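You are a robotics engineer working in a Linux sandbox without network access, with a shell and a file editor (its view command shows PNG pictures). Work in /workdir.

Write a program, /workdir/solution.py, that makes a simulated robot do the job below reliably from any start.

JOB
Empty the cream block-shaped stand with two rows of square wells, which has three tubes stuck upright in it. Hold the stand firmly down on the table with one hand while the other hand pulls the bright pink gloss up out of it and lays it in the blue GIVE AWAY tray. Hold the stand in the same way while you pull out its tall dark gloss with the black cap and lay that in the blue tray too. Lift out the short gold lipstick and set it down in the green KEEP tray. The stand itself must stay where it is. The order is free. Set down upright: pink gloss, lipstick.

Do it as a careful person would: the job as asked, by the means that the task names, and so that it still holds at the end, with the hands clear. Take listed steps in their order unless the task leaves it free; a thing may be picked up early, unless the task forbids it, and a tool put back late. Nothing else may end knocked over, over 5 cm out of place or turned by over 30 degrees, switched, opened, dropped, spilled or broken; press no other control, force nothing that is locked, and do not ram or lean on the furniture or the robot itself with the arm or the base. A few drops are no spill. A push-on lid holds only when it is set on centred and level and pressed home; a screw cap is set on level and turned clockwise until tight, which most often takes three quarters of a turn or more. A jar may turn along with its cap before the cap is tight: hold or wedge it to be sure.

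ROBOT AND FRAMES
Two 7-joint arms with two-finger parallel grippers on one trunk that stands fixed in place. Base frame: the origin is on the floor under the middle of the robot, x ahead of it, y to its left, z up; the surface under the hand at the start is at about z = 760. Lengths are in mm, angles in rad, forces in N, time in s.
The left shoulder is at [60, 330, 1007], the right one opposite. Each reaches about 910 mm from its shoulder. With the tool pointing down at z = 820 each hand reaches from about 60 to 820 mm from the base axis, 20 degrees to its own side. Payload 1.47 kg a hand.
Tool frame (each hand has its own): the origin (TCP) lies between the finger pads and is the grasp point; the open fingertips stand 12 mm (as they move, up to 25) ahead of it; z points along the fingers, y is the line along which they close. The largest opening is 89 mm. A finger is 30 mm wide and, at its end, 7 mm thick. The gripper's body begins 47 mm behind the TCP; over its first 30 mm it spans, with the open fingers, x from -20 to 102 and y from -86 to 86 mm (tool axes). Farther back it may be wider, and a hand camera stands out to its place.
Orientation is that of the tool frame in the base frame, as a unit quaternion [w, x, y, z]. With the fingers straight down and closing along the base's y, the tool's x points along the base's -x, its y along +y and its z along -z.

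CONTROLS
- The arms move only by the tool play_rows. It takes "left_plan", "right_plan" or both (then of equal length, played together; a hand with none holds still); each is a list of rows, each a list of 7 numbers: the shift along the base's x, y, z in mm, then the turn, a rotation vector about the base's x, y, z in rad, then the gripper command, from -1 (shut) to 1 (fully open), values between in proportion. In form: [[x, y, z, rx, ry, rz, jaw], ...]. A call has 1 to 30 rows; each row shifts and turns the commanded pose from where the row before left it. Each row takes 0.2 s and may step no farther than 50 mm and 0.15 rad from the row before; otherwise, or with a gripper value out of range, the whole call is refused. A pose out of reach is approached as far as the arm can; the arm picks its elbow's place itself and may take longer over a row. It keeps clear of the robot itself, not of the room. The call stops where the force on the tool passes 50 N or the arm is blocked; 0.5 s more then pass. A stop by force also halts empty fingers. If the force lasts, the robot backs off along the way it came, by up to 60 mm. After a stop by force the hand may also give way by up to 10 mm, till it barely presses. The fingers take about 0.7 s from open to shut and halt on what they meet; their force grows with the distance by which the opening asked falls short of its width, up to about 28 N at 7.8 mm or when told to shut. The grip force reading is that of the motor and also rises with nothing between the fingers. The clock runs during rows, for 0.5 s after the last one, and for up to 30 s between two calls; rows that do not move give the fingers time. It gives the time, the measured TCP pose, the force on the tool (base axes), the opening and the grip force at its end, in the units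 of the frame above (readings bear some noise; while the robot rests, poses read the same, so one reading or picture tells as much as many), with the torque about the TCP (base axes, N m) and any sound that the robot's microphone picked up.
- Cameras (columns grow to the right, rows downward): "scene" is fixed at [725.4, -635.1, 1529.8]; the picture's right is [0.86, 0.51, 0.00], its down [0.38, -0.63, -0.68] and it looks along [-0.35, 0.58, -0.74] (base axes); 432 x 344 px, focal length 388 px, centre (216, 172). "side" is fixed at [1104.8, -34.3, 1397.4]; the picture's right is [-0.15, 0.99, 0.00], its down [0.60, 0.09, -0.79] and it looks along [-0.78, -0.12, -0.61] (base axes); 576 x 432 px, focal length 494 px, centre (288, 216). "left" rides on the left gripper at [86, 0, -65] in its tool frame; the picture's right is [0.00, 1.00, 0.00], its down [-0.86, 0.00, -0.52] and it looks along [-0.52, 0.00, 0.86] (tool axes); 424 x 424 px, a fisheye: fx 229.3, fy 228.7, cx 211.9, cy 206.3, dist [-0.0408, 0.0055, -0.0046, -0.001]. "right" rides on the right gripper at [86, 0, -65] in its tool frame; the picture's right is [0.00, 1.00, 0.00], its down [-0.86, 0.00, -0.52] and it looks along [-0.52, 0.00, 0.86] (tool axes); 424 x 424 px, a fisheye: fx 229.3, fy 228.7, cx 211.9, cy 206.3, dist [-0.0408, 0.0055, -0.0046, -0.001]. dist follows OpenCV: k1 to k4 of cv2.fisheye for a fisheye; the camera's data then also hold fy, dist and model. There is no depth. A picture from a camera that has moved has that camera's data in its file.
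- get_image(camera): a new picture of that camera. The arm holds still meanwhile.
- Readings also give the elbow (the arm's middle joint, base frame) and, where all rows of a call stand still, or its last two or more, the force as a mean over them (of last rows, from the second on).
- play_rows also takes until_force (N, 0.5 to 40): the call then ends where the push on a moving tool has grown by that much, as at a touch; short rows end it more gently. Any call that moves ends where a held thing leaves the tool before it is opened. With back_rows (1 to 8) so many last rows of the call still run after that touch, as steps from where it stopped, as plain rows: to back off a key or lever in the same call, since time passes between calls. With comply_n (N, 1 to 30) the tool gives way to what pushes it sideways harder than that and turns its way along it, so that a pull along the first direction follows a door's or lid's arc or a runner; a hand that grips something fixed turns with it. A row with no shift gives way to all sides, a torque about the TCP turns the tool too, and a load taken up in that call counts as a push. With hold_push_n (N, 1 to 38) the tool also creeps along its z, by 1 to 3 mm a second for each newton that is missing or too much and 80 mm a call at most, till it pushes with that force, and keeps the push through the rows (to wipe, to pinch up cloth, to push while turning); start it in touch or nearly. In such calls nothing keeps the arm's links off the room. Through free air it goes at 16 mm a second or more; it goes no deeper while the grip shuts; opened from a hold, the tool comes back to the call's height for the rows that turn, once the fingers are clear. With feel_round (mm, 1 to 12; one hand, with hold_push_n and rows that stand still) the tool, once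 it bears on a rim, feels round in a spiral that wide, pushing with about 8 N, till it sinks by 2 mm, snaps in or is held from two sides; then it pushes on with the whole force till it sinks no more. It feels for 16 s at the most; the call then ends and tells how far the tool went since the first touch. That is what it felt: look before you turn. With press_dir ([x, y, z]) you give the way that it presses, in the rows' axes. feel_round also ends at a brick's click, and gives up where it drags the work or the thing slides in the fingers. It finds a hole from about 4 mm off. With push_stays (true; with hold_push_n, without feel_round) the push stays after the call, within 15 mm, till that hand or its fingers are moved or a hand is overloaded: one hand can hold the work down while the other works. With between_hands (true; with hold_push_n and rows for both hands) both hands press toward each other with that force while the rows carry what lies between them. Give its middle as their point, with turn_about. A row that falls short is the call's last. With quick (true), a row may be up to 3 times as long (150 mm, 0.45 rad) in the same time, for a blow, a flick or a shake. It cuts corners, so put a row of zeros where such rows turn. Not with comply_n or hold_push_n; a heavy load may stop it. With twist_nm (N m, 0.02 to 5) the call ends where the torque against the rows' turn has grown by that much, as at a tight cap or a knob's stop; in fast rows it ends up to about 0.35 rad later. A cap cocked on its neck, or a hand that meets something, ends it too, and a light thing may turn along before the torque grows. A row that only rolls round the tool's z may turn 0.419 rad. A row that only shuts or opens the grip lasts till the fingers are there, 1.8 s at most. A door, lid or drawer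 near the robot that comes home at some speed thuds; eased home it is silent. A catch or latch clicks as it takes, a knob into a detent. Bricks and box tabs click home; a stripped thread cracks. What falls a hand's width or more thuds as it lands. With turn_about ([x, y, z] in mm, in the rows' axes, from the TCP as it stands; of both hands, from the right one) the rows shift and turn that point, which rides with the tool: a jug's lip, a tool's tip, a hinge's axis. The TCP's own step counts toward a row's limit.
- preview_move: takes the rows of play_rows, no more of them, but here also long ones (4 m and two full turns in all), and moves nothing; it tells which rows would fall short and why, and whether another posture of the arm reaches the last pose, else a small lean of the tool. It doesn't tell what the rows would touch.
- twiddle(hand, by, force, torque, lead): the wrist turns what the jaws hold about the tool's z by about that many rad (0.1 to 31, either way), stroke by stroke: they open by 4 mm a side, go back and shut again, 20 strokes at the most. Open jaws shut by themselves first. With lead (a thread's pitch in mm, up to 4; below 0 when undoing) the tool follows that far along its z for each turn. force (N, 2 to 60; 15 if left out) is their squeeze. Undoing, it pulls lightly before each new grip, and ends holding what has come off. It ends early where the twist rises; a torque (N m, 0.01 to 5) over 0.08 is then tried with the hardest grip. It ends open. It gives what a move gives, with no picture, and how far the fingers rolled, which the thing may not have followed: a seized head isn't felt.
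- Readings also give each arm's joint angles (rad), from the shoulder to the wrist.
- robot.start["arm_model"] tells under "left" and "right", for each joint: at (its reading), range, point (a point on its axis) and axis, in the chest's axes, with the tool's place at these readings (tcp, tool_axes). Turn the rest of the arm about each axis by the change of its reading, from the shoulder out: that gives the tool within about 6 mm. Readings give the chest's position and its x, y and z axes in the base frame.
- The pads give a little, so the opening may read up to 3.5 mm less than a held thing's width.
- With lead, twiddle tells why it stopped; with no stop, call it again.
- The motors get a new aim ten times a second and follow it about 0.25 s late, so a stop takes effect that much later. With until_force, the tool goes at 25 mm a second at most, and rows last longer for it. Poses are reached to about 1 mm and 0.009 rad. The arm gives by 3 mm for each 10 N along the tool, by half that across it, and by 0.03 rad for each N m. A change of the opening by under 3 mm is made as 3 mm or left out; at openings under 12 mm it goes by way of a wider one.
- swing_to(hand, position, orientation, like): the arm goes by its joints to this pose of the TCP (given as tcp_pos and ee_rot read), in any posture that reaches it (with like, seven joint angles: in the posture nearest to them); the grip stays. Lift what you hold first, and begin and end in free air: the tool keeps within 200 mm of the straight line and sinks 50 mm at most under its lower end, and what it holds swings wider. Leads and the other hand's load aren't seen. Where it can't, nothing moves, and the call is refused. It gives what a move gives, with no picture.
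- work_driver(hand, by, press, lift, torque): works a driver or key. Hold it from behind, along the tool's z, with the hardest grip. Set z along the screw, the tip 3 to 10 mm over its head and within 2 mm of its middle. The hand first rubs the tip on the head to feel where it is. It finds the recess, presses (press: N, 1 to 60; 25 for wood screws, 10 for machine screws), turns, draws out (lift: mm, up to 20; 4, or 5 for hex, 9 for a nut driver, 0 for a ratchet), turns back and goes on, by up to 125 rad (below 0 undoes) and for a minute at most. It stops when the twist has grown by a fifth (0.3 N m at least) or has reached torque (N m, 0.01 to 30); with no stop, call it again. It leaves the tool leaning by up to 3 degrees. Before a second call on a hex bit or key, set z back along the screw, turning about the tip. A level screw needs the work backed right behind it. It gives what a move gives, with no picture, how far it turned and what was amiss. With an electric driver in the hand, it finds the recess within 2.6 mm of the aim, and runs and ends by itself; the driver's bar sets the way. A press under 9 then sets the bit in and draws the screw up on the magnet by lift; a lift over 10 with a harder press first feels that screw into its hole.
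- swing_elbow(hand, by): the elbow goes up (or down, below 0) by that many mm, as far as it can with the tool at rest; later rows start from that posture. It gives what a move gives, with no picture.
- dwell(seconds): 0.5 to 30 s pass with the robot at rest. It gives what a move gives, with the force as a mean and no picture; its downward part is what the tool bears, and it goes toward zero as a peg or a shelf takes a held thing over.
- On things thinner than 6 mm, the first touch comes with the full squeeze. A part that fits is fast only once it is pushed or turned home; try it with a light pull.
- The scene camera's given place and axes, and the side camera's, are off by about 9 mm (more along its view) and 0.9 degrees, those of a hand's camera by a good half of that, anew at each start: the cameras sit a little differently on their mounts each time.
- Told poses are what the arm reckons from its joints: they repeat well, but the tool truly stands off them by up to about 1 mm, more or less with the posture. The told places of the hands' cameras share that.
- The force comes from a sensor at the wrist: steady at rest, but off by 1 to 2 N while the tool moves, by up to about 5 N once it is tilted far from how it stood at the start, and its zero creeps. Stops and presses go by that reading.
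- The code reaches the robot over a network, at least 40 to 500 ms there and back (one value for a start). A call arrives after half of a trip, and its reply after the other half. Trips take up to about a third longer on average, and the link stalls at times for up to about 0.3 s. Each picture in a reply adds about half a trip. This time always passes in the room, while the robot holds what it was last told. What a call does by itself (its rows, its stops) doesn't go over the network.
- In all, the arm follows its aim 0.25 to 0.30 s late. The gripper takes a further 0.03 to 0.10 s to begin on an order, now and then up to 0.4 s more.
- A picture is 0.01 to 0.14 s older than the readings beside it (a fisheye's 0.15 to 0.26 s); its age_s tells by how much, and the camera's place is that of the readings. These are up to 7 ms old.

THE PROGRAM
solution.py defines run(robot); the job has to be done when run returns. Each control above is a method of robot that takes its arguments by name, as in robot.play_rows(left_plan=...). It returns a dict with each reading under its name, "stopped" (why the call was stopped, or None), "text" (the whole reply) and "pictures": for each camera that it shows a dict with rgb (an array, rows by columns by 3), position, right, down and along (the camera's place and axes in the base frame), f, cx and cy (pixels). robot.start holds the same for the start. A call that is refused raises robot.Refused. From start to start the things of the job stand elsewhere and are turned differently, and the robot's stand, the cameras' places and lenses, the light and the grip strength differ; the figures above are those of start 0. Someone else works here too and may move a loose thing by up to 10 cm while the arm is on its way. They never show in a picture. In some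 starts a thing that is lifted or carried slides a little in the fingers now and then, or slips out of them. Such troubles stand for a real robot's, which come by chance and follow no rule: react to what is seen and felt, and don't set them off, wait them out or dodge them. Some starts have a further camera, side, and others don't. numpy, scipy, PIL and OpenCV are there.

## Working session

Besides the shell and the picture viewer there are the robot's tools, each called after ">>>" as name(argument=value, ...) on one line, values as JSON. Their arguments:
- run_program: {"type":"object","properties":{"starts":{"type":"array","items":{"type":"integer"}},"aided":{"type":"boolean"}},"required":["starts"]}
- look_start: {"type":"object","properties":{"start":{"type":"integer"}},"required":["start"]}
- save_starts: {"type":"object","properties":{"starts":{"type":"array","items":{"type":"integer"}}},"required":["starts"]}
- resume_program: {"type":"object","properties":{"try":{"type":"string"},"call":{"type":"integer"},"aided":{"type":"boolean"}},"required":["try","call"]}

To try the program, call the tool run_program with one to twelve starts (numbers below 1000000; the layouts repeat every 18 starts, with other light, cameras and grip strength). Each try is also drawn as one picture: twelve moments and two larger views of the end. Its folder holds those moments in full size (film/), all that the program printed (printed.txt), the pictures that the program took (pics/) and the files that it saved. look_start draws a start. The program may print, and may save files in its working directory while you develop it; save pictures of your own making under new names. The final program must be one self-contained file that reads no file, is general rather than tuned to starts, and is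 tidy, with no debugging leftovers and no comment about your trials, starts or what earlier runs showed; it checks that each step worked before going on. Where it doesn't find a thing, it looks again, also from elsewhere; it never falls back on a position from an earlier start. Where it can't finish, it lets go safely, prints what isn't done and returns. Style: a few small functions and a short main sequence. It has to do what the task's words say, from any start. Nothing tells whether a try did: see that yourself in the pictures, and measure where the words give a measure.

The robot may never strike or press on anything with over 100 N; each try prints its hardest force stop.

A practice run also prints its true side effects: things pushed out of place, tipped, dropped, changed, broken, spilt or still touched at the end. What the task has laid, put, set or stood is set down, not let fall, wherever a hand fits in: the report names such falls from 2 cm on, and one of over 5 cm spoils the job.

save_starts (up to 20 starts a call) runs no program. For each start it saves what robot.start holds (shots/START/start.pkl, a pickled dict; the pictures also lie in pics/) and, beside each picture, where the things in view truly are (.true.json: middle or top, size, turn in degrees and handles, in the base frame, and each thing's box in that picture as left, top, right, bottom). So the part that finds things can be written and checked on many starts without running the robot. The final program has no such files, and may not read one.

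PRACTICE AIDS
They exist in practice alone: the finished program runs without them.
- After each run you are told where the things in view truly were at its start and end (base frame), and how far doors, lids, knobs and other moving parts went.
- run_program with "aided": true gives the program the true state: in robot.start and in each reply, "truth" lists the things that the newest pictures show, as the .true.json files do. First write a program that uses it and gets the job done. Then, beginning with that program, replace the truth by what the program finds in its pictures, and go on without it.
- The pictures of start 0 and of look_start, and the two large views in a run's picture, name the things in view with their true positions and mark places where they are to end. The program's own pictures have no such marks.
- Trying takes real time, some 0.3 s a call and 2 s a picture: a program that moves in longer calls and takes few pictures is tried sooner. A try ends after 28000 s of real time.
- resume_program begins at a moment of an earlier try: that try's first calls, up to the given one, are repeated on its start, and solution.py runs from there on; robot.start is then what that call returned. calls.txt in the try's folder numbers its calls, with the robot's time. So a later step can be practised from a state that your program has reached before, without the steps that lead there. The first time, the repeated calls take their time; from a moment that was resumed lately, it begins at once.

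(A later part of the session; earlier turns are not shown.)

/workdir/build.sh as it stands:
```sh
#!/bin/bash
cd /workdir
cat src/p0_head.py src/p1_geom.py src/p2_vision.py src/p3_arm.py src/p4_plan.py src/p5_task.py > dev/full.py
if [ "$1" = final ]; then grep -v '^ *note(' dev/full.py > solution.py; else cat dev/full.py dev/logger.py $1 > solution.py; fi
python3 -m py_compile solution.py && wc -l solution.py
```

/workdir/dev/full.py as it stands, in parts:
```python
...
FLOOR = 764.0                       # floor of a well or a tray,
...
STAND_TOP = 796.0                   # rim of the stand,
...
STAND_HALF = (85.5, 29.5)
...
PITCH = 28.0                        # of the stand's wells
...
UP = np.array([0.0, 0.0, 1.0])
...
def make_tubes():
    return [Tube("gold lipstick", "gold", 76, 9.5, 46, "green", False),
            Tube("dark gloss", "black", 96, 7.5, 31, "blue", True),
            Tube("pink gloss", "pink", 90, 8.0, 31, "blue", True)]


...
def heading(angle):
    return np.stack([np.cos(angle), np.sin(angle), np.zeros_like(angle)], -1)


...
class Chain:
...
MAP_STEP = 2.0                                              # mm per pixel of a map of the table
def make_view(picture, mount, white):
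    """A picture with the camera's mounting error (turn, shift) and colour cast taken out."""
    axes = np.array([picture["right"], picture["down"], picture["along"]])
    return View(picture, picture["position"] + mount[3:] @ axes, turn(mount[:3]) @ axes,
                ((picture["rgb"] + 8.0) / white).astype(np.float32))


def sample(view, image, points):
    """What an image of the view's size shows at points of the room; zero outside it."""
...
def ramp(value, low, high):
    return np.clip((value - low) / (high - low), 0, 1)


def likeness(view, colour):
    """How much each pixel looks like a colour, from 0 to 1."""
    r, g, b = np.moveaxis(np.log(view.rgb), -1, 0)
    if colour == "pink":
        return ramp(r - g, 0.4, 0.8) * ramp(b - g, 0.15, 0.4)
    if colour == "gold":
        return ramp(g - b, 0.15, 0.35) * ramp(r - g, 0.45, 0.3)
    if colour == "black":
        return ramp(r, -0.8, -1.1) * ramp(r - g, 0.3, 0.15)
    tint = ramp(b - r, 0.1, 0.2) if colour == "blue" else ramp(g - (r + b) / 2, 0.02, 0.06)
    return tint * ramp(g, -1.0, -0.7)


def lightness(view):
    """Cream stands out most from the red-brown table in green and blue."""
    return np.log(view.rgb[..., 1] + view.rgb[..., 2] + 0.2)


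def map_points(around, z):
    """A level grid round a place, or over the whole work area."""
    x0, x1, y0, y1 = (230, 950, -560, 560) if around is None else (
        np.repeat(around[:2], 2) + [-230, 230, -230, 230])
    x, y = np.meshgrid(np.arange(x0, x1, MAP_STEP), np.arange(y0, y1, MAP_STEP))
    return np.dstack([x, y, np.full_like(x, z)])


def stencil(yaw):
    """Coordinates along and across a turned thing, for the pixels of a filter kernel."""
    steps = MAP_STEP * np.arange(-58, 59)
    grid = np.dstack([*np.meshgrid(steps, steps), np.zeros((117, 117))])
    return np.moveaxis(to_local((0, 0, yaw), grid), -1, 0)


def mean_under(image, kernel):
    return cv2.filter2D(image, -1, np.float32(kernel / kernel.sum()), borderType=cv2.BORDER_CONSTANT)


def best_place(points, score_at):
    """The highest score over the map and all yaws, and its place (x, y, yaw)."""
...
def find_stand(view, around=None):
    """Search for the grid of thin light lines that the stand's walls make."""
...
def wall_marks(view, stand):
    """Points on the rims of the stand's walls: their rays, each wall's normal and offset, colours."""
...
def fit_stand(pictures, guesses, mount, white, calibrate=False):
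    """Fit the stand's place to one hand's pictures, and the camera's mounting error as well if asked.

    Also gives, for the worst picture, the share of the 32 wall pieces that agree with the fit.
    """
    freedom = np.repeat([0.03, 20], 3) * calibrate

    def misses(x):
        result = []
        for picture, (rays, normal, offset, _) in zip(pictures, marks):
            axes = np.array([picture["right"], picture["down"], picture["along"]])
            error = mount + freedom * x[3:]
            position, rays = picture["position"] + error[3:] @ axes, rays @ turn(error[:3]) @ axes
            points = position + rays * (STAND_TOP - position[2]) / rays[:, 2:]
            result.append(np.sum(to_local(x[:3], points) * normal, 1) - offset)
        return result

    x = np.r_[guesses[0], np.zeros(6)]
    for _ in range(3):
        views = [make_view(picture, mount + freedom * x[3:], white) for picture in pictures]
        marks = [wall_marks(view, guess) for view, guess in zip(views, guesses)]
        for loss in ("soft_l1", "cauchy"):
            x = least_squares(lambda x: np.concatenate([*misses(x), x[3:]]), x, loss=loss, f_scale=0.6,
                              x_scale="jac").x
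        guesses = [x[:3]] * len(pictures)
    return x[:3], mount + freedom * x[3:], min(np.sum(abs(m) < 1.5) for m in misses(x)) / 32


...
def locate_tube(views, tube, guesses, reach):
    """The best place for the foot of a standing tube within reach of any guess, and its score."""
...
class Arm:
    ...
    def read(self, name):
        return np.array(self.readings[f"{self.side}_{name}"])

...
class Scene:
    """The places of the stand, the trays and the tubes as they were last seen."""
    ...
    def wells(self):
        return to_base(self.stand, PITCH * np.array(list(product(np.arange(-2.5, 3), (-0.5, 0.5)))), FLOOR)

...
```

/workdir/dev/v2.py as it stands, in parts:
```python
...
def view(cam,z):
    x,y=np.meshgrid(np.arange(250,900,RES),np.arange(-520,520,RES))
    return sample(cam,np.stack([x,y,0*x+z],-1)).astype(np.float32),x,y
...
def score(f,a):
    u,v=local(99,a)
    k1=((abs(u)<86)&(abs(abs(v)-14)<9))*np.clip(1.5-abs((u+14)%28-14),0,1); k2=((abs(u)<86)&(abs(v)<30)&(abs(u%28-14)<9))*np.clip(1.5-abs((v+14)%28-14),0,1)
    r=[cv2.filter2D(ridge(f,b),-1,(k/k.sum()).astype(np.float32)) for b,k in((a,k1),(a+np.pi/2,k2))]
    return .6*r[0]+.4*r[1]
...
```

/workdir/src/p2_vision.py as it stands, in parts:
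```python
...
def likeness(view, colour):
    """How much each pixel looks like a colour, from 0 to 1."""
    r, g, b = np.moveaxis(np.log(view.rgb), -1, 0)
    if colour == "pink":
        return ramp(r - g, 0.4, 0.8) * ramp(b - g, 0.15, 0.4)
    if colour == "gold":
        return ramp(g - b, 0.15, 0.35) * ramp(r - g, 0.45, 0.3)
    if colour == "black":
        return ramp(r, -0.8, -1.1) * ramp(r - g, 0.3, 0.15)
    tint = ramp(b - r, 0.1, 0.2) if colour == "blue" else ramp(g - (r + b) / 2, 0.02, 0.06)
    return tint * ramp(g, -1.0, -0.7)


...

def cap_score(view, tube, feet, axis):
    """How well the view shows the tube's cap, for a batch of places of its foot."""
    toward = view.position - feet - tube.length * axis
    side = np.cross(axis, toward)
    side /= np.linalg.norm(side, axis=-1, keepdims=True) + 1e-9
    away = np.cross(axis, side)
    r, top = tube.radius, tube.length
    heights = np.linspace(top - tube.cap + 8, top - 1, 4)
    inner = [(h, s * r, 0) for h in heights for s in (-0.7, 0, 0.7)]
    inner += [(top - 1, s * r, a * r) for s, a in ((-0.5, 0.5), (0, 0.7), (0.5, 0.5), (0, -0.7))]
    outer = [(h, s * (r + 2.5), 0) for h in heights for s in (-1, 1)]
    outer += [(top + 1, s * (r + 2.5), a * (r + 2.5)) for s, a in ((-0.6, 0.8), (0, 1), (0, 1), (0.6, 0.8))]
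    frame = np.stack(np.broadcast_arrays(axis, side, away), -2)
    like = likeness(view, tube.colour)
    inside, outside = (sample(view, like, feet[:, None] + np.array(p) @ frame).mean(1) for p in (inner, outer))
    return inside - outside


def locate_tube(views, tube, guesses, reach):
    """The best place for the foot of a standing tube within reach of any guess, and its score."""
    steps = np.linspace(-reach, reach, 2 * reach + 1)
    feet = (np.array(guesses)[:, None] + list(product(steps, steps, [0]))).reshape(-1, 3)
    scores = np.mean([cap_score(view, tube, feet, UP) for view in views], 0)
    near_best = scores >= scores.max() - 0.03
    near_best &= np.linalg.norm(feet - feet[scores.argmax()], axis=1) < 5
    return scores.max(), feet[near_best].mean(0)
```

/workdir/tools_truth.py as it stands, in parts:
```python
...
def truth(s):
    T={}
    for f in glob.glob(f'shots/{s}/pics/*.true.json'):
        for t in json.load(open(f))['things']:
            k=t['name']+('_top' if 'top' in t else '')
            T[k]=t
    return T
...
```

```bash
cd /workdir && cat > dev/data.py <<'EOF'
"""Pictures of logged runs, with their kind and the truth."""
import glob,pickle,numpy as np,os
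def load(pattern='runs/0*'):
    out={}
    for d in sorted(glob.glob(pattern)):
        if not os.path.exists(d+'/log.pkl'): continue
        L=pickle.load(open(d+'/log.pkl','rb')); pics=[]; pend=[]; last={}
        for e in L:
            if e[0]=='get_image':
                side=e[1]['camera']; p=dict(side=side,pic=e[2]['pictures'][side],truth=e[3],run=os.path.basename(d),read=dict(last)); pend.append(p); pics.append(p)
            elif e[0]=='note':
                for p in pend: p['kind']=e[1][0]; p['args']=e[1][1:]; p['group']=id(e)
                pend=[]
            else: last=e[2]
        out[os.path.basename(d)]=[p for p in pics if 'kind' in p]
    return out
def place(T,k):
    c,yaw,_=T[k]; return np.array([c[0],c[1],np.radians(yaw)%np.pi])
def groups(pics,kind):
    g={}
    for p in pics:
        if p['kind']==kind: g.setdefault(p['group'],[]).append(p)
    return list(g.values())
def perr(a,b): return np.r_[a[:2]-b[:2],np.degrees((a[2]-b[2]+np.pi/2)%np.pi-np.pi/2)]
EOF
cat > dev/ev_stand.py <<'EOF'
import sys,time; sys.path[:0]=['dev']
from full import *
from data import *
np.set_printoptions(precision=1,suppress=True,linewidth=200)
def find_stand2(view, around=None):
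    points = map_points(around, STAND_TOP)
    light = sample(view, lightness(view), points)
    cream = sample(view, likeness2(view), points)
    def lines(normal):
        shift = 6 / MAP_STEP * heading(normal)[:2]
        beside = [cv2.warpAffine(light, np.c_[np.eye(2), s], light.shape[::-1]) for s in (shift, -shift)]
        return np.tanh((light - np.maximum(*beside)) / 0.15).clip(-0.2)
    def score_at(yaw):
        u, v = stencil(yaw)
        inside = (abs(u) < STAND_HALF[0] + 1) & (abs(v) < STAND_HALF[1] + 1)
        du, dv = (abs((w + PITCH / 2) % PITCH - PITCH / 2) for w in (u, v))
        return (0.5 * mean_under(lines(yaw), inside * (dv > 5) * ramp(du, 1.5, 0.5))
                + 0.5 * mean_under(lines(yaw + np.pi / 2), inside * (du > 5) * ramp(dv, 1.5, 0.5))
                + W * (mean_under(cream, inside) - 1))
    return best_place(points, score_at)
def likeness2(view):
    r, g, b = np.moveaxis(np.log(view.rgb), -1, 0)
    return ramp(r - b, 0.55, 0.4)
W=float(sys.argv[1])
D=load('runs/0[01][089]*')
for run,pics in D.items():
    row=[]
    for p in groups(pics,'wide stand')[0]+sum(groups(pics,'measure')[:2],[])+[p for p in pics if p['kind']=='hold look'][:2]:
        t=place(p['truth'],'stand') if 'stand' in p['truth'] else None
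        v=make_view(p['pic'],np.zeros(6),200.)
        s,pl=find_stand2(v,None if p['kind']=='wide stand' else t)
        e=perr(pl,t); row.append('%s%.2f/%-3.0f'%(p['kind'][0],s,np.hypot(*e[:2])))
    print(run[4:],' '.join(row),flush=True)
EOF
export OMP_NUM_THREADS=1; (time python3 dev/ev_stand.py 0.5 > /tmp/a.txt) 2>&1 | grep real & python3 dev/ev_stand.py 0 > /tmp/b.txt; wait; cat /tmp/a.txt; echo; cat /tmp/b.txt
```

```text
real	2m14.792s
start2 w0.70/2   w0.74/9   m0.84/7   m0.83/7   m0.83/7   m0.68/4   m0.76/4   m0.63/3  
start3 w0.80/4   w0.85/2   m0.89/0   m0.89/3   m0.88/3   m0.80/6   m0.84/4   m0.79/10 
start4 w0.83/8   w0.87/4   m0.88/4   m0.87/4   m0.83/4   m0.74/4   m0.78/4   m0.71/4  
start5 w0.69/2   w0.87/8   m0.87/8   m0.93/7   m0.87/6   m0.86/4   m0.87/3   m0.84/2  
start6 w0.62/4   w0.73/10  m0.63/8   m0.79/6   m0.64/8   m0.72/4   m0.77/6   m0.80/2  
start7 w0.73/4   w0.81/7   m0.81/8   m0.87/6   m0.76/7   m0.82/6   m0.78/4   m0.66/4  
start10 w0.73/2   w0.66/18  m0.66/8   m0.72/8   m0.72/10  m0.75/6   m0.80/4   m0.75/4   h0.50/4   h0.78/8  
start11 w0.50/16  w0.85/9   m0.91/9   m0.88/6   m0.87/8   m0.50/8   m0.67/6   m0.49/4   h0.55/8   h0.93/9  
start12 w0.67/6   w0.87/2   m0.86/0   m0.84/4   m0.76/6   m0.83/2   m0.85/2   m0.80/4   h0.86/4   h0.91/2  
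start13 w0.88/4   w0.72/5   m0.86/4   m0.85/6   m0.82/6   m0.88/4   m0.89/6   m0.86/6   h0.46/3   h0.93/6  
start8 w0.63/9   w0.70/9   m0.51/4   m0.61/3   m0.46/3   m0.52/8   m0.57/8   m0.47/10  h0.44/6   h0.59/7  
start9 w0.44/18  w0.77/6   m0.63/6   m0.65/7   m0.72/8   m0.69/10  m0.73/9   m0.65/11  h0.71/10  h0.82/13 
start14 w0.64/8   w0.50/15  m0.51/6   m0.71/4   m0.66/6   m0.70/2   m0.73/2   m0.64/3   h0.66/6   h0.69/3  
start15 w0.81/10  w0.84/1   m0.77/6   m0.81/4   m0.78/4   m0.65/6   m0.77/4   m0.60/4   h0.83/3   h0.82/4  
start16 w0.76/16  w0.92/4   m0.87/4   m0.86/4   m0.87/2   m0.74/9   m0.86/11  m0.71/8   h0.84/2   h0.81/4  
start17 w0.82/4   w0.78/4   m0.81/2   m0.80/2   m0.83/2   m0.80/0   m0.83/2   m0.82/2   h0.52/4   h0.82/2  
start18 w0.72/13  w0.85/6   m0.78/8   m0.80/6   m0.79/4   m0.76/7   m0.84/7   m0.81/8   h0.37/6   h0.79/6  
start19 w0.80/4   w0.86/12  m0.89/10  m0.86/10  m0.83/7   m0.64/4   m0.78/4   m0.68/6   h0.68/10  h0.93/8  
start20 w0.77/5   w0.77/1   m0.81/0   m0.80/0   m0.82/2   m0.78/3   m0.83/4   m0.79/3   h0.89/2   h0.95/2  
start21 w0.88/2   w0.80/6   m0.78/3   m0.80/2   m0.77/2   m0.80/2   m0.85/4   m0.77/6   h0.49/4   h0.72/4  

start2 w0.72/2   w0.79/9   m0.87/7   m0.84/7   m0.86/7   m0.72/4   m0.78/4   m0.67/3  
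start3 w0.82/4   w0.86/2   m0.91/0   m0.90/3   m0.89/3   m0.82/6   m0.86/4   m0.81/10 
start4 w0.86/8   w0.88/4   m0.90/4   m0.89/4   m0.84/4   m0.77/4   m0.79/4   m0.75/4  
start5 w0.73/2   w0.90/8   m0.90/8   m0.95/7   m0.89/6   m0.89/4   m0.90/3   m0.89/2  
start6 w0.64/4   w0.75/10  m0.66/8   m0.81/6   m0.67/8   m0.75/4   m0.80/6   m0.85/2  
start7 w0.78/4   w0.83/7   m0.83/8   m0.89/6   m0.79/6   m0.86/6   m0.83/4   m0.72/4  
start10 w0.74/2   w0.68/18  m0.67/8   m0.73/8   m0.73/10  m0.76/6   m0.81/4   m0.77/4   h0.52/25  h0.78/8  
start11 w0.59/16  w0.87/9   m0.93/9   m0.90/6   m0.89/8   m0.58/8   m0.72/6   m0.57/4   h0.55/8   h0.93/9  
start12 w0.72/6   w0.90/2   m0.90/0   m0.88/4   m0.80/6   m0.86/2   m0.88/2   m0.83/4   h0.89/4   h0.92/2  
start13 w0.89/4   w0.75/5   m0.87/4   m0.87/6   m0.83/6   m0.90/4   m0.90/6   m0.88/6   h0.46/3   h0.93/6  
start8 w0.68/9   w0.72/9   m0.56/4   m0.64/3   m0.51/2   m0.58/8   m0.61/8   m0.52/10  h0.48/6   h0.61/7  
start9 w0.50/18  w0.78/6   m0.65/6   m0.67/7   m0.74/8   m0.72/10  m0.76/9   m0.68/11  h0.71/10  h0.83/13 
start14 w0.68/8   w0.52/15  m0.52/6   m0.72/4   m0.68/6   m0.75/2   m0.76/2   m0.69/3   h0.66/6   h0.72/3  
start15 w0.83/10  w0.87/1   m0.79/6   m0.82/4   m0.79/4   m0.70/6   m0.81/4   m0.65/4   h0.85/3   h0.82/4  
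start16 w0.79/16  w0.94/4   m0.88/4   m0.88/4   m0.89/2   m0.77/9   m0.89/11  m0.74/8   h0.88/2   h0.81/4  
start17 w0.84/4   w0.79/4   m0.83/2   m0.82/2   m0.84/2   m0.81/0   m0.84/2   m0.83/2   h0.53/4   h0.82/2  
start18 w0.75/13  w0.87/6   m0.82/8   m0.83/6   m0.81/4   m0.78/7   m0.86/7   m0.83/8   h0.38/6   h0.81/6  
start19 w0.83/4   w0.88/12  m0.91/10  m0.89/10  m0.85/7   m0.69/4   m0.81/4   m0.73/6   h0.71/10  h0.94/8  
start20 w0.79/5   w0.83/1   m0.84/0   m0.83/0   m0.85/2   m0.81/4   m0.85/4   m0.82/3   h0.90/2   h0.97/2  
start21 w0.89/2   w0.83/6   m0.80/3   m0.82/2   m0.79/2   m0.81/2   m0.87/4   m0.78/6   h0.50/4   h0.72/4  
```

```bash
cd /workdir && python3 - <<'EOF'
s=open('src/p2_vision.py').read()
s=s.replace('''    if colour == "black":
''','''    if colour == "cream":
        return ramp(r - b, 0.55, 0.4)
    if colour == "black":
''')
s=s.replace('''    light = sample(view, lightness(view), points)

    def lines''','''    light, cream = (sample(view, image, points) for image in (lightness(view), likeness(view, "cream")))

    def lines''')
s=s.replace("/ 0.15)\n\n    def score_at","/ 0.15).clip(-0.2)\n\n    def score_at")
s=s.replace('''        return (0.5 * mean_under(lines(yaw), inside * (dv > 5) * ramp(du, 1.5, 0.5))
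                + 0.5 * mean_under(lines(yaw + np.pi / 2), inside * (du > 5) * ramp(dv, 1.5, 0.5)))
''','''        return (mean_under(lines(yaw), inside * (dv > 5) * ramp(du, 1.5, 0.5))
                + mean_under(lines(yaw + np.pi / 2), inside * (du > 5) * ramp(dv, 1.5, 0.5))
                + mean_under(cream, inside) - 1) / 2
''')
s=s.replace("freedom = np.repeat([0.03, 20], 3) * calibrate","freedom = np.repeat([0.005, 4], 3) * calibrate")
s=s.replace('''        for loss in ("soft_l1", "cauchy"):
            x = least_squares(lambda x: np.concatenate([*misses(x), x[3:]]), x, loss=loss, f_scale=0.6,
                              x_scale="jac").x
''','''        x = least_squares(lambda x: np.r_[np.arcsinh(np.concatenate(misses(x)) / 0.5), x[3:]], x,
                          x_scale="jac").x
''')
open('src/p2_vision.py','w').write(s)
EOF
./build.sh dev/truthy.py
cat > dev/ev_cal.py <<'EOF'
import sys,time; sys.path[:0]=['dev']
from full import *
from data import *
np.set_printoptions(precision=1,suppress=True,linewidth=200)
D=load(sys.argv[1]); 
C=pickle.load(open('/tmp/cal.pkl','rb')) if os.path.exists('/tmp/cal.pkl') else {}
F=pickle.load(open('/tmp/found.pkl','rb')) if os.path.exists('/tmp/found.pkl') else {}
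for run,pics in D.items():
    row=[]
    for g in groups(pics,'measure')[:2]:
        t=place(g[0]['truth'],'stand'); side=g[0]['side']; P=[p['pic'] for p in g]
        if (run,side) not in F: F[run,side]=[find_stand(make_view(p,np.zeros(6),200.),t)[1] for p in P]
        st,m,ag=fit_stand(P,[np.r_[f[:2],t[2]+np.radians(perr(f,t)[2])] for f in F[run,side]],np.zeros(6),200.,True)
        views=[make_view(p,m,1.) for p in P]
        white=np.percentile(np.vstack([sample(v,v.rgb,wall_marks(v,st)[3]) for v in views]),70,axis=0)
        C[run,side]=(m,white,st)
        row.append('%s e%s ag%.2f m%s%s w%s'%(side[0],perr(st,t),ag,(m[:3]*1000).round().astype(int),m[3:].round().astype(int),white.round().astype(int)))
    print(run[9:],' | '.join(row),flush=True)
pickle.dump(C,open('/tmp/cal.pkl','wb')); pickle.dump(F,open('/tmp/found.pkl','wb'))
EOF
export OMP_NUM_THREADS=1; time python3 dev/ev_cal.py 'runs/0[01][089]*'
```

```text
883 solution.py
2 l e[ 0.3 -0.2 -0.3] ag0.91 m[ 2 -1  0][-1  4  9] w[244 236 228] | r e[ 0.5 -0.  -0.2] ag0.94 m[ 5 -2  0][ 3  1 -7] w[243 234 230]
3 l e[-1.1 -0.8 -0.3] ag0.91 m[0 2 0][ 0 -1 -2] w[204 207 206] | r e[-2.3  0.4  0.2] ag0.94 m[ 6  0 -3][ 1  2 10] w[240 233 230]
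4 l e[0.1 0.8 0.3] ag0.94 m[-3 -3  2][-2 -3 -1] w[239 236 231] | r e[-0.3 -0.   0.9] ag0.94 m[ 3 -8  2][-1 -3 -8] w[254 248 243]
5 l e[-0.7 -0.4  0.2] ag0.91 m[7 3 1][0 3 6] w[217 210 206] | r e[0.4 1.3 0.4] ag0.94 m[ 1 -4  1][ 0 -3  2] w[242 222 207]
6 l e[ 0.3  0.8 -0.1] ag0.97 m[-1 -4  4][ -3  -4 -11] w[236 230 228] | r e[1.6 0.2 0.4] ag0.94 m[ 4  0 -2][-2  3 -1] w[203 187 179]
7 l e[-0.2  0.8  0.5] ag0.94 m[ 2  2 -1][-5 -3 -2] w[223 213 207] | r e[ 1.8 -0.1  0.1] ag0.94 m[ 3 -4 -1][ 4  0 -1] w[224 209 197]
10 l e[ 0.5 -0.9  0.5] ag0.97 m[ 0 -1  3][-7 -1 13] w[215 212 207] | r e[-0.2 -0.9  0.4] ag0.91 m[ 6 -4  2][-3 -2 10] w[234 228 224]
11 l e[ 0.1 -1.  -0.1] ag0.91 m[ 6 -9  2][6 0 1] w[210 201 195] | r e[-0.3 -0.4 -0.5] ag0.97 m[ 5  0 -1][-2  7 -8] w[210 191 182]
12 l e[-1.6 -1.1  0.2] ag0.97 m[-1 -2 -1][ 0 -1 -3] w[198 184 176] | r e[-1.4 -0.1 -0.2] ag0.97 m[-1 -7  4][-2  2  3] w[210 197 190]
13 l e[ 0.6  0.1 -0.5] ag0.91 m[-3 -7  6][-1  3  7] w[196 197 194] | r e[ 0.7 -0.2 -0.3] ag0.94 m[-2 -2  2][-1 -4 -3] w[246 241 238]
8 l e[-0.6  0.4  0. ] ag0.97 m[ 7  4 -3][  0   4 -11] w[213 201 194] | r e[ 0.4  0.2 -0. ] ag0.91 m[ 1 -9  1][  3  -4 -16] w[243 237 231]
9 l e[-0.5  0.7 -0.9] ag0.94 m[ 2 -9  6][ 2  0 15] w[222 219 216] | r e[-0.2  0.7 -0.5] ag0.94 m[ 3 -1  3][  4  -7 -13] w[207 199 196]
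14 l e[ 0.4 -0.7 -0.2] ag0.94 m[8 1 2][ 1 -3 17] w[256 258 258] | r e[-0.5  1.2  0.6] ag0.84 m[ 3  5 -4][ 3  1 -6] w[211 197 189]
15 l e[ 1.  -0.6  0.2] ag0.94 m[-4 -1  2][ 4 -1  7] w[238 230 224] | r e[ 0.1 -1.5  0.2] ag0.94 m[-1  1 -1][-4  2 -6] w[207 196 189]
16 l e[-0.4  0.8  0.2] ag0.91 m[-2 -5  4][-3 -3  3] w[206 198 189] | r e[ 0.2  0.3 -0. ] ag0.97 m[  5 -12   8][1 8 0] w[223 216 210]
17 l e[-0.2 -0.6 -0.1] ag0.91 m[-3 -5  1][ 1 -2  7] w[224 215 210] | r e[-0.   0.2 -0.1] ag0.94 m[2 2 0][ 1 -4  6] w[212 209 208]
18 l e[-0.4 -0.7  0.5] ag0.94 m[ 5 -1  2][ 1  5 -1] w[238 225 218] | r e[-0.2 -0.4  0.1] ag0.94 m[ -3 -10   4][ 5 -1  6] w[220 209 202]
19 l e[-0.6 -0.9 -0.1] ag0.91 m[ 4  9 -5][1 6 5] w[235 224 216] | r e[-0.1 -1.   0.1] ag0.94 m[10 -6  1][ 3  1 -6] w[218 210 202]
20 l e[ 0.1  0.1 -0.1] ag0.91 m[ 4  3 -3][ 2 -2 -1] w[248 235 225] | r e[ 0.  -0.2  0. ] ag0.94 m[ 3 -2  4][-4  1 -3] w[223 217 210]
21 l e[ 0.5 -0.6 -0.2] ag0.91 m[ 8 -5  1][ 1 -5  8] w[228 225 219] | r e[-0.3 -0.6  0. ] ag0.94 m[ 4 -4  2][ 2 -2 -7] w[228 221 220]
real	1m14.823s
user	1m12.810s
sys	0m0.710s
```

```bash
cd /workdir && cat > dev/ev_tube.py <<'EOF'
import sys,time; sys.path[:0]=['dev']
from full import *
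from data import *
np.set_printoptions(precision=1,suppress=True,linewidth=200)
D=load(sys.argv[1]); C=pickle.load(open('/tmp/cal.pkl','rb'))
TU={t.name.split()[0]:t for t in make_tubes()}
def V(p): m,w,_=C[p['run'],p['side']]; return make_view(p['pic'],m,w)
for run,pics in D.items():
    row=[]; g=sum(groups(pics,'measure')[:2],[]); sc=Scene(); sc.stand=C[run,'right'][2]
    for k,t in TU.items():
        true=g[-1]['truth'][k][0][:2]; W=sc.wells()
        s,f=locate_tube([V(p) for p in g],t,W,4)
        s2,_=locate_tube([V(p) for p in g],t,[w for w in W if np.linalg.norm(w[:2]-true)>10],4)
        row.append('%s %.2f(%.2f) %.1f'%(k[0],s,s2,np.linalg.norm(f[:2]-true)))
    for kind in ('line up','check'):
        row.append('|')
        for p in pics:
            if p['kind']==kind:
                k=p['args'][0].split()[0]; true=p['truth'][k][0][:2]
                s,f=locate_tube([V(p)],TU[k],[np.r_[true,FLOOR]],8)
                row.append('%s %.2f %.1f'%(k[0],s,np.linalg.norm(f[:2]-true)))
    print('%3s'%run[9:],'  '.join(row),flush=True)
EOF
export OMP_NUM_THREADS=1; python3 dev/ev_tube.py 'runs/0[01][089]*'
cat > dev/sheet.py <<'EOF'
import sys; sys.path[:0]=['dev']
from full import *
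from data import *
D=load(sys.argv[1]); kind=sys.argv[2]; ims=[]
for run,pics in D.items():
    for p in pics:
        if p['kind']==kind:
            im=cv2.resize(p['pic']['rgb'][...,::-1],(318,318),interpolation=cv2.INTER_AREA); cv2.putText(im,run[9:]+' '+str(p['args'][0])[:5],(4,16),0,.5,(0,255,255),1); ims.append(im)
ims=ims[:16]; ims+=[ims[0]*0]*(-len(ims)%4)
cv2.imwrite('v/a.png',np.vstack([np.hstack(ims[i:i+4]) for i in range(0,len(ims),4)]))
EOF
python3 dev/sheet.py 'runs/010*1[4-8]' 'line up'
```

```text
  2 g 0.80(0.00) 1.3  d 0.88(0.27) 1.5  p 0.89(0.00) 0.8  |  g 0.39 10.3  |  g 0.79 9.4
  3 g 0.34(0.00) 2.4  d 0.56(0.18) 1.3  p 0.93(0.00) 1.5  |  g 0.75 3.0  |  g 0.94 2.5
  4 g 0.68(0.00) 2.3  d 0.78(0.19) 0.9  p 0.87(0.00) 0.6  |  g 0.65 3.6  |  g 0.92 1.1
  5 g 0.57(0.01) 0.5  d 0.62(0.26) 1.2  p 0.97(0.00) 1.8  |  |
  6 g 0.66(0.01) 0.8  d 0.75(0.26) 1.2  p 0.86(0.03) 1.0  |  |
  7 g 0.59(0.01) 0.9  d 0.70(0.14) 1.5  p 0.95(0.03) 1.0  |  g 0.60 6.0  |  g 0.73 1.6
 10 g 0.64(0.01) 1.1  d 0.65(0.27) 0.6  p 0.93(0.02) 0.8  |  g 0.42 9.0  d 0.84 1.1  |  g 0.64 7.3  d 0.85 3.8
 11 g 0.59(0.02) 0.8  d 0.62(0.20) 0.8  p 1.00(0.04) 0.9  |  g 1.00 0.5  d 0.51 2.0  p 0.98 1.4  |  g 1.00 0.7  d 0.97 1.1  p 0.91 0.9
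 12 g 0.36(0.01) 2.4  d 0.46(0.21) 0.9  p 1.00(0.01) 1.4  |  g 0.75 1.4  d 0.46 8.9  p 1.00 0.6  |  g 0.94 1.2  d 1.00 2.8  p 1.00 0.9
 13 g 0.71(0.04) 1.6  d 0.82(0.18) 1.0  p 0.90(0.01) 0.6  |  g 0.44 6.8  d 0.41 1.5  p 1.00 1.6  |  g 0.65 8.6  d 0.95 3.0  p 1.00 0.2
  8 g 0.70(0.01) 0.5  d 0.68(0.27) 1.2  p 0.92(0.08) 0.5  |  g 0.37 9.2  d 0.88 1.1  |  g 0.73 8.9  d 1.00 1.3
  9 g 0.64(0.01) 1.3  d 0.37(0.34) 3.2  p 1.00(0.02) 0.8  |  g 0.52 0.8  d 0.80 1.0  p 1.00 1.6  |  g 0.71 3.3  d 1.00 2.7  p 1.00 0.7
 14 g 0.80(0.00) 2.2  d 0.89(0.32) 0.3  p 0.94(0.01) 0.5  |  g 1.00 2.5  p 1.00 0.8  |  g 0.99 1.1  p 1.00 1.0
 15 g 0.72(0.00) 0.6  d 0.83(0.19) 0.6  p 0.84(0.07) 1.8  |  g 0.67 0.2  d 0.92 2.5  p 1.00 1.0  |  g 0.95 2.6  d 1.00 2.6  p 0.99 0.7
 16 g 0.83(0.00) 1.8  d 0.90(0.34) 0.3  p 0.90(0.01) 0.4  |  p 1.00 1.0  g 0.83 2.7  d 0.52 2.2  |  p 1.00 0.9  g 0.88 1.6  d 0.97 3.5
 17 g 0.83(0.04) 1.3  d 0.92(0.18) 0.8  p 0.89(0.03) 1.3  |  g 0.35 2.8  d 0.41 3.2  p 1.00 1.4  |  g 0.65 2.3  d 0.34 6.0  p 1.00 2.1
 18 g 0.52(0.04) 1.9  d 0.75(0.26) 1.6  p 0.92(0.00) 0.7  |  g 0.71 1.1  d 0.36 4.6  p 1.00 2.5  |  g 0.63 3.0  d 0.68 2.0  p 1.00 1.4
 19 g 0.74(0.00) 1.5  d 0.87(0.23) 1.1  p 0.90(0.01) 2.0  |  g 0.18 8.0  d 0.29 4.7  p 1.00 2.5  |  g 0.67 8.7  d 0.79 1.5  p 1.00 1.2
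 20 g 0.78(0.01) 1.1  d 0.91(0.25) 1.4  p 0.90(0.01) 0.5  |  g 0.39 9.0  d 0.98 1.6  p 1.00 0.5  |  g 0.80 9.4  d 0.75 2.1  p 1.00 0.6
 21 g 0.37(0.00) 3.2  d 0.52(0.20) 2.6  p 0.97(0.00) 0.3  |  g 0.78 1.2  d 0.70 2.9  p 1.00 0.4  |  g 0.93 1.6  d 0.97 2.3  p 1.00 1.7
```

View /workdir/v/a.png

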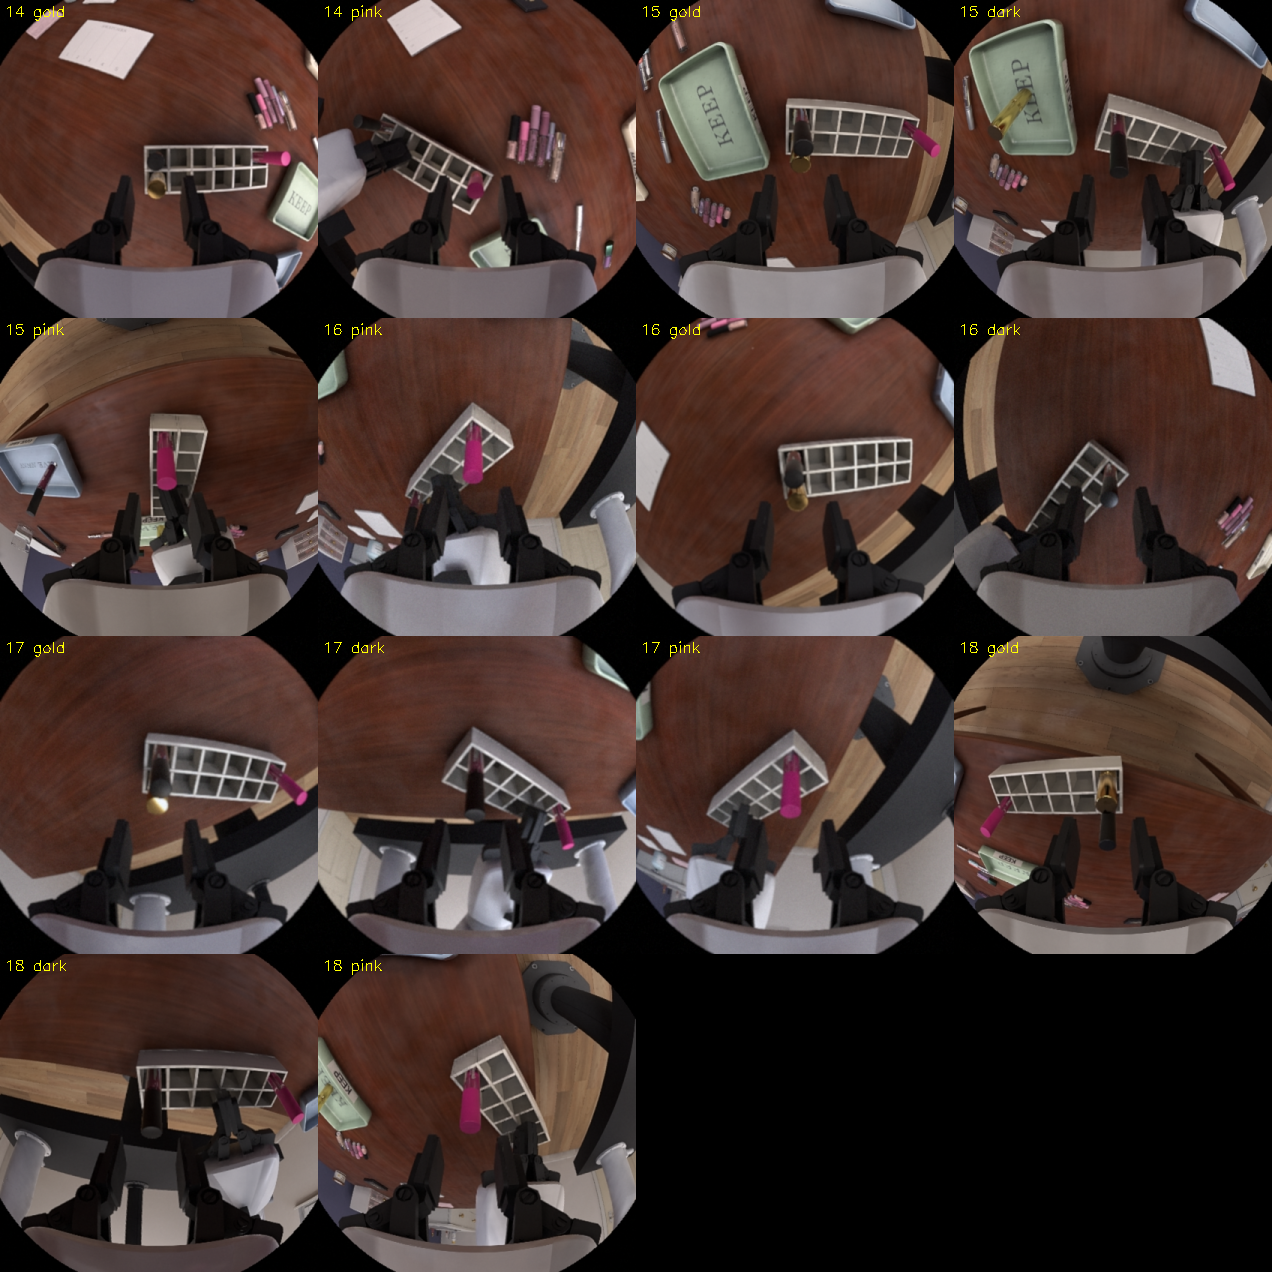

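```bash
cd /workdir && cat > dev/crops.py <<'EOF'
import sys,time; sys.path[:0]=['dev']
from full import *
from data import *
D=load('runs/0[01][089]*'); C=pickle.load(open('/tmp/cal.pkl','rb'))
def V(p): m,w,_=C[p['run'],p['side']]; return make_view(p['pic'],m,w)
rows=[]
for run in sys.argv[1:]:
    g=sum(groups(D[run],'measure')[:2],[]); a=[];b=[]
    for p in g:
        v=V(p); c=(p['truth']['dark'][0]+p['truth']['gold'][0])/2; c[2]=835
        yy,xx=np.mgrid[:424,:424].astype(np.float32); x,y=sample(v,np.dstack([xx,yy]),c[None])[0]
        cr=lambda im: cv2.resize(cv2.getRectSubPix(np.float32(im),(90,90),(float(x),float(y))),(200,200),interpolation=cv2.INTER_CUBIC)
        a.append(cr(np.float32(v.rgb)[...,::-1]*255)); b.append(cr(np.dstack([likeness(v,'black'),likeness(v,'gold'),likeness(v,'gold')])*255))
    rows+=[np.hstack(a),np.hstack(b)]
cv2.imwrite('v/a.png',np.vstack(rows).clip(0,255))
EOF
python3 dev/crops.py 009_start9 009_start12 008_start3
```

```text
[ WARN:0@0.750] global loadsave.cpp:1063 imwrite_ Unsupported depth image for selected encoder is fallbacked to CV_8U.
```

View /workdir/v/a.png

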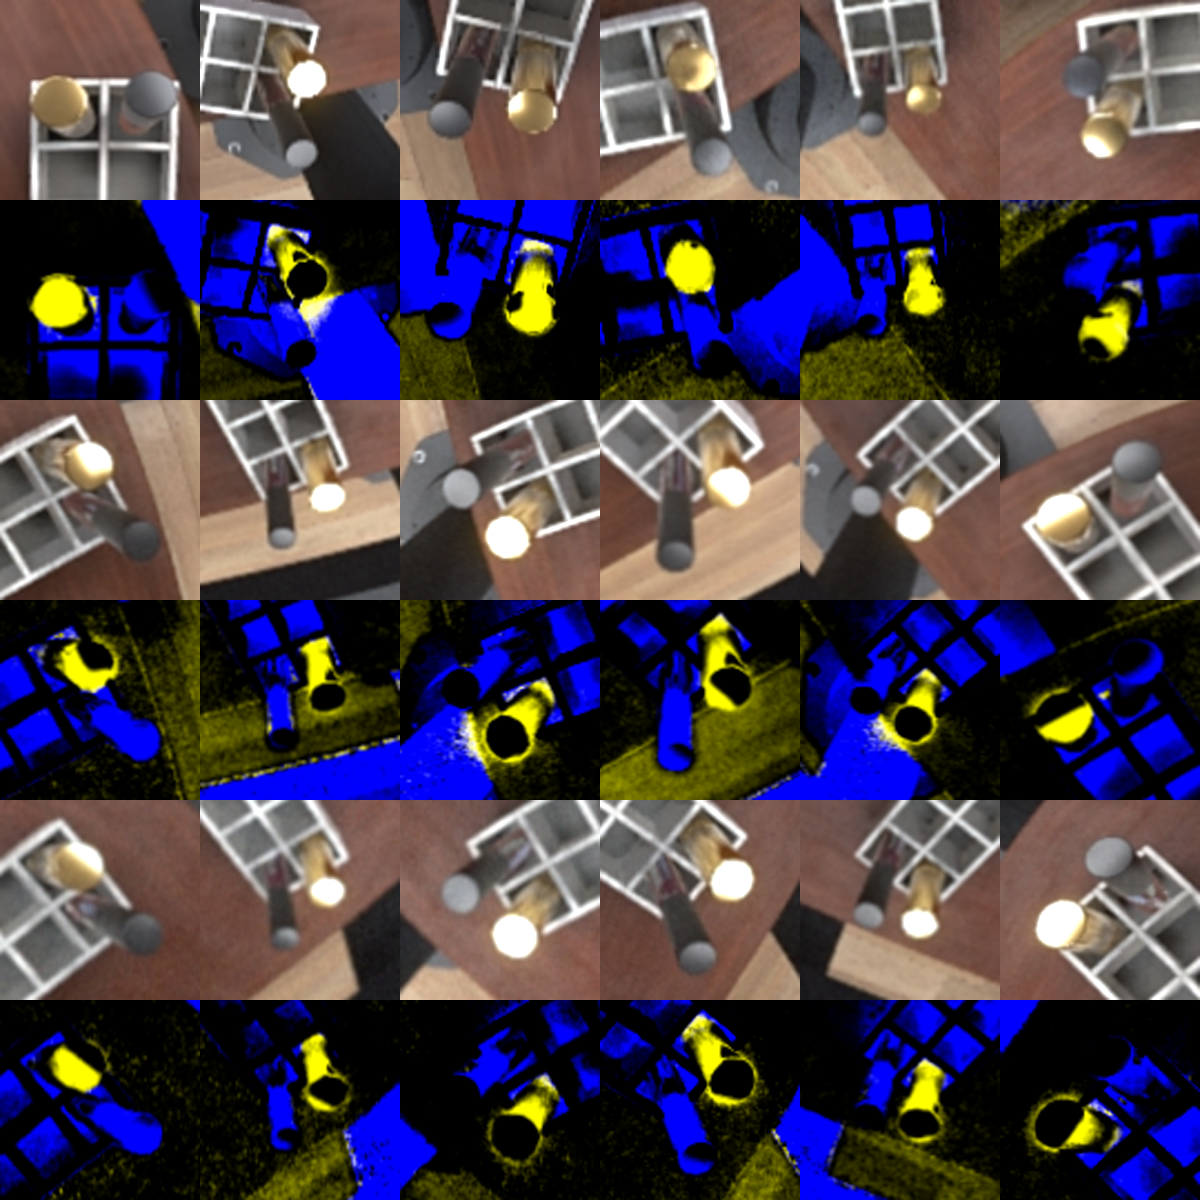

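```bash
cd /workdir && python3 - <<'EOF'
s=open('src/p2_vision.py').read()
s=s.replace('''        return ramp(g - b, 0.15, 0.35) * ramp(r - g, 0.45, 0.3)
''','''        glare = ramp(view.picture["rgb"][..., 0], 240, 252)
        return np.maximum(ramp(g - b, 0.15, 0.35) * ramp(r - g, 0.45, 0.3), glare, dtype=np.float32)
''')
s=s.replace("return ramp(r, -0.8, -1.1) * ramp(r - g, 0.3, 0.15)","return ramp(r, -0.2, -0.7) * ramp(r - g, 0.3, 0.15)")
old=s[s.index("def cap_score("):]
new='''def cap_score(view, tube, feet, axis):
    """How well the view shows the cap's colour within a sharp outline, for a batch of tube poses."""
    side = np.cross(axis, view.position - feet - tube.length * axis)
    side /= np.linalg.norm(side, axis=-1, keepdims=True) + 1e-9
    frame = np.stack(np.broadcast_arrays(axis, side, np.cross(axis, side)), -2)
    outline = [(tube.length - down, 0) for down in np.linspace(3, tube.cap - 4, 5)]
    outline += [(h, np.pi) for h, _ in outline] + [(tube.length, a) for a in np.linspace(0, np.pi, 8)]
    height, angle = np.array(outline).T
    inner, outer = (feet[:, None] + np.c_[height + (height == tube.length) * out / 2,
                                          (tube.radius + out) * heading(angle)[:, :2]] @ frame
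                    for out in (-2, 2))
    colours = np.log(view.rgb)
    contrast = np.linalg.norm(sample(view, colours, inner) - sample(view, colours, outer), axis=-1)
    return np.mean(sample(view, likeness(view, tube.colour), inner) * ramp(contrast, 0.05, 0.4), 1)


def locate_tube(views, tube, guesses, reach):
    """The best place for the foot of a standing tube within reach of any guess, and its score."""
    steps = np.linspace(-reach, reach, 2 * reach + 1)
    feet = (np.array(guesses)[:, None] + list(product(steps, steps, [0]))).reshape(-1, 3)
    scores = np.mean([cap_score(view, tube, feet, UP) for view in views], 0)
    near_best = scores >= scores.max() - 0.03
    near_best &= np.linalg.norm(feet - feet[scores.argmax()], axis=1) < 5
    return scores.max(), feet[near_best].mean(0)


'''
s=s.replace(old,new)
open('src/p2_vision.py','w').write(s)
EOF
./build.sh dev/truthy.py; export OMP_NUM_THREADS=1; sed -i 's/,W,4)/,W,1)/; s/>10\],4)/>10],1)/' dev/ev_tube.py; python3 dev/ev_tube.py 'runs/0[01][089]*'
```

```text
882 solution.py
  2 g 0.89(0.83) 0.3  d 0.95(0.45) 0.8  p 0.80(0.03) 0.5  |  g 1.00 5.7  |  g 0.96 3.3
  3 g 0.92(0.88) 2.5  d 0.76(0.42) 2.1  p 0.84(0.01) 1.7  |  g 1.00 3.6  |  g 0.93 2.9
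  4 g 0.93(0.84) 0.1  d 0.86(0.53) 0.9  p 0.80(0.02) 1.1  |  g 0.99 1.3  |  g 0.97 0.7
  5 g 0.85(0.85) 144.3  d 0.86(0.53) 0.9  p 0.93(0.03) 1.1  |  |
  6 g 0.87(0.81) 1.0  d 0.86(0.48) 1.0  p 0.75(0.03) 1.0  |  |
  7 g 0.89(0.85) 0.4  d 0.84(0.44) 1.2  p 0.92(0.04) 1.7  |  g 1.00 7.8  |  g 0.94 3.9
 10 g 0.93(0.86) 2.3  d 0.83(0.54) 1.1  p 0.89(0.05) 1.2  |  g 1.00 1.1  d 1.00 2.3  |  g 0.94 1.3  d 1.00 2.1
 11 g 0.93(0.89) 0.7  d 0.80(0.55) 0.2  p 0.98(0.07) 0.8  |  g 1.00 0.9  d 0.85 1.9  p 0.90 1.0  |  g 1.00 1.2  d 1.00 1.3  p 0.81 0.5
 12 g 0.90(0.88) 2.1  d 0.80(0.53) 1.9  p 0.98(0.04) 1.4  |  g 1.00 1.4  d 0.91 1.3  p 1.00 0.5  |  g 0.95 1.1  d 1.00 2.6  p 1.00 0.9
 13 g 0.92(0.83) 0.5  d 0.87(0.52) 1.0  p 0.82(0.02) 0.3  |  g 0.97 1.8  d 0.82 2.6  p 1.00 2.2  |  g 0.96 1.1  d 1.00 1.0  p 1.00 1.3
  8 g 0.94(0.84) 0.4  d 0.81(0.46) 0.3  p 0.84(0.06) 0.7  |  g 0.96 2.6  d 0.94 1.0  |  g 1.00 0.8  d 1.00 2.1
  9 g 0.95(0.87) 1.2  d 0.86(0.51) 1.1  p 0.99(0.06) 1.0  |  g 1.00 8.8  d 0.93 1.2  p 1.00 1.6  |  g 0.94 1.4  d 1.00 4.2  p 0.97 0.0
 14 g 0.93(0.81) 1.0  d 0.85(0.53) 0.8  p 0.88(0.03) 0.7  |  g 1.00 3.2  p 0.98 1.0  |  g 1.00 1.3  p 0.93 1.0
 15 g 0.96(0.78) 1.3  d 0.89(0.41) 0.9  p 0.73(0.09) 1.5  |  g 0.79 2.2  d 0.99 3.0  p 1.00 1.7  |  g 0.94 2.2  d 0.99 3.0  p 0.97 0.7
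 16 g 0.85(0.85) 0.8  d 0.89(0.55) 1.0  p 0.84(0.01) 0.2  |  p 1.00 1.6  g 0.99 5.2  d 0.91 1.4  |  p 1.00 0.6  g 0.94 2.9  d 1.00 1.8
 17 g 0.85(0.84) 0.7  d 0.87(0.54) 0.7  p 0.80(0.02) 0.8  |  g 0.95 1.1  d 0.74 3.2  p 1.00 1.9  |  g 1.00 1.8  d 1.00 0.1  p 1.00 2.1
 18 g 0.91(0.85) 1.7  d 0.92(0.49) 1.7  p 0.86(0.02) 0.7  |  g 0.99 0.4  d 0.91 2.5  p 1.00 2.7  |  g 0.91 6.4  d 0.97 0.6  p 1.00 1.5
 19 g 0.87(0.87) 1.1  d 0.92(0.45) 2.1  p 0.80(0.01) 1.8  |  g 0.95 0.2  d 0.73 1.0  p 1.00 2.4  |  g 0.86 2.2  d 0.97 0.7  p 1.00 1.2
 20 g 0.88(0.81) 0.9  d 0.95(0.45) 0.4  p 0.83(0.01) 0.9  |  g 1.00 7.2  d 0.99 6.5  p 1.00 0.0  |  g 0.93 1.7  d 1.00 1.1  p 1.00 0.2
 21 g 0.89(0.88) 1.4  d 0.76(0.41) 1.4  p 0.91(0.03) 0.5  |  g 0.98 3.2  d 0.90 3.2  p 1.00 0.8  |  g 0.92 1.0  d 1.00 2.5  p 1.00 1.7
```

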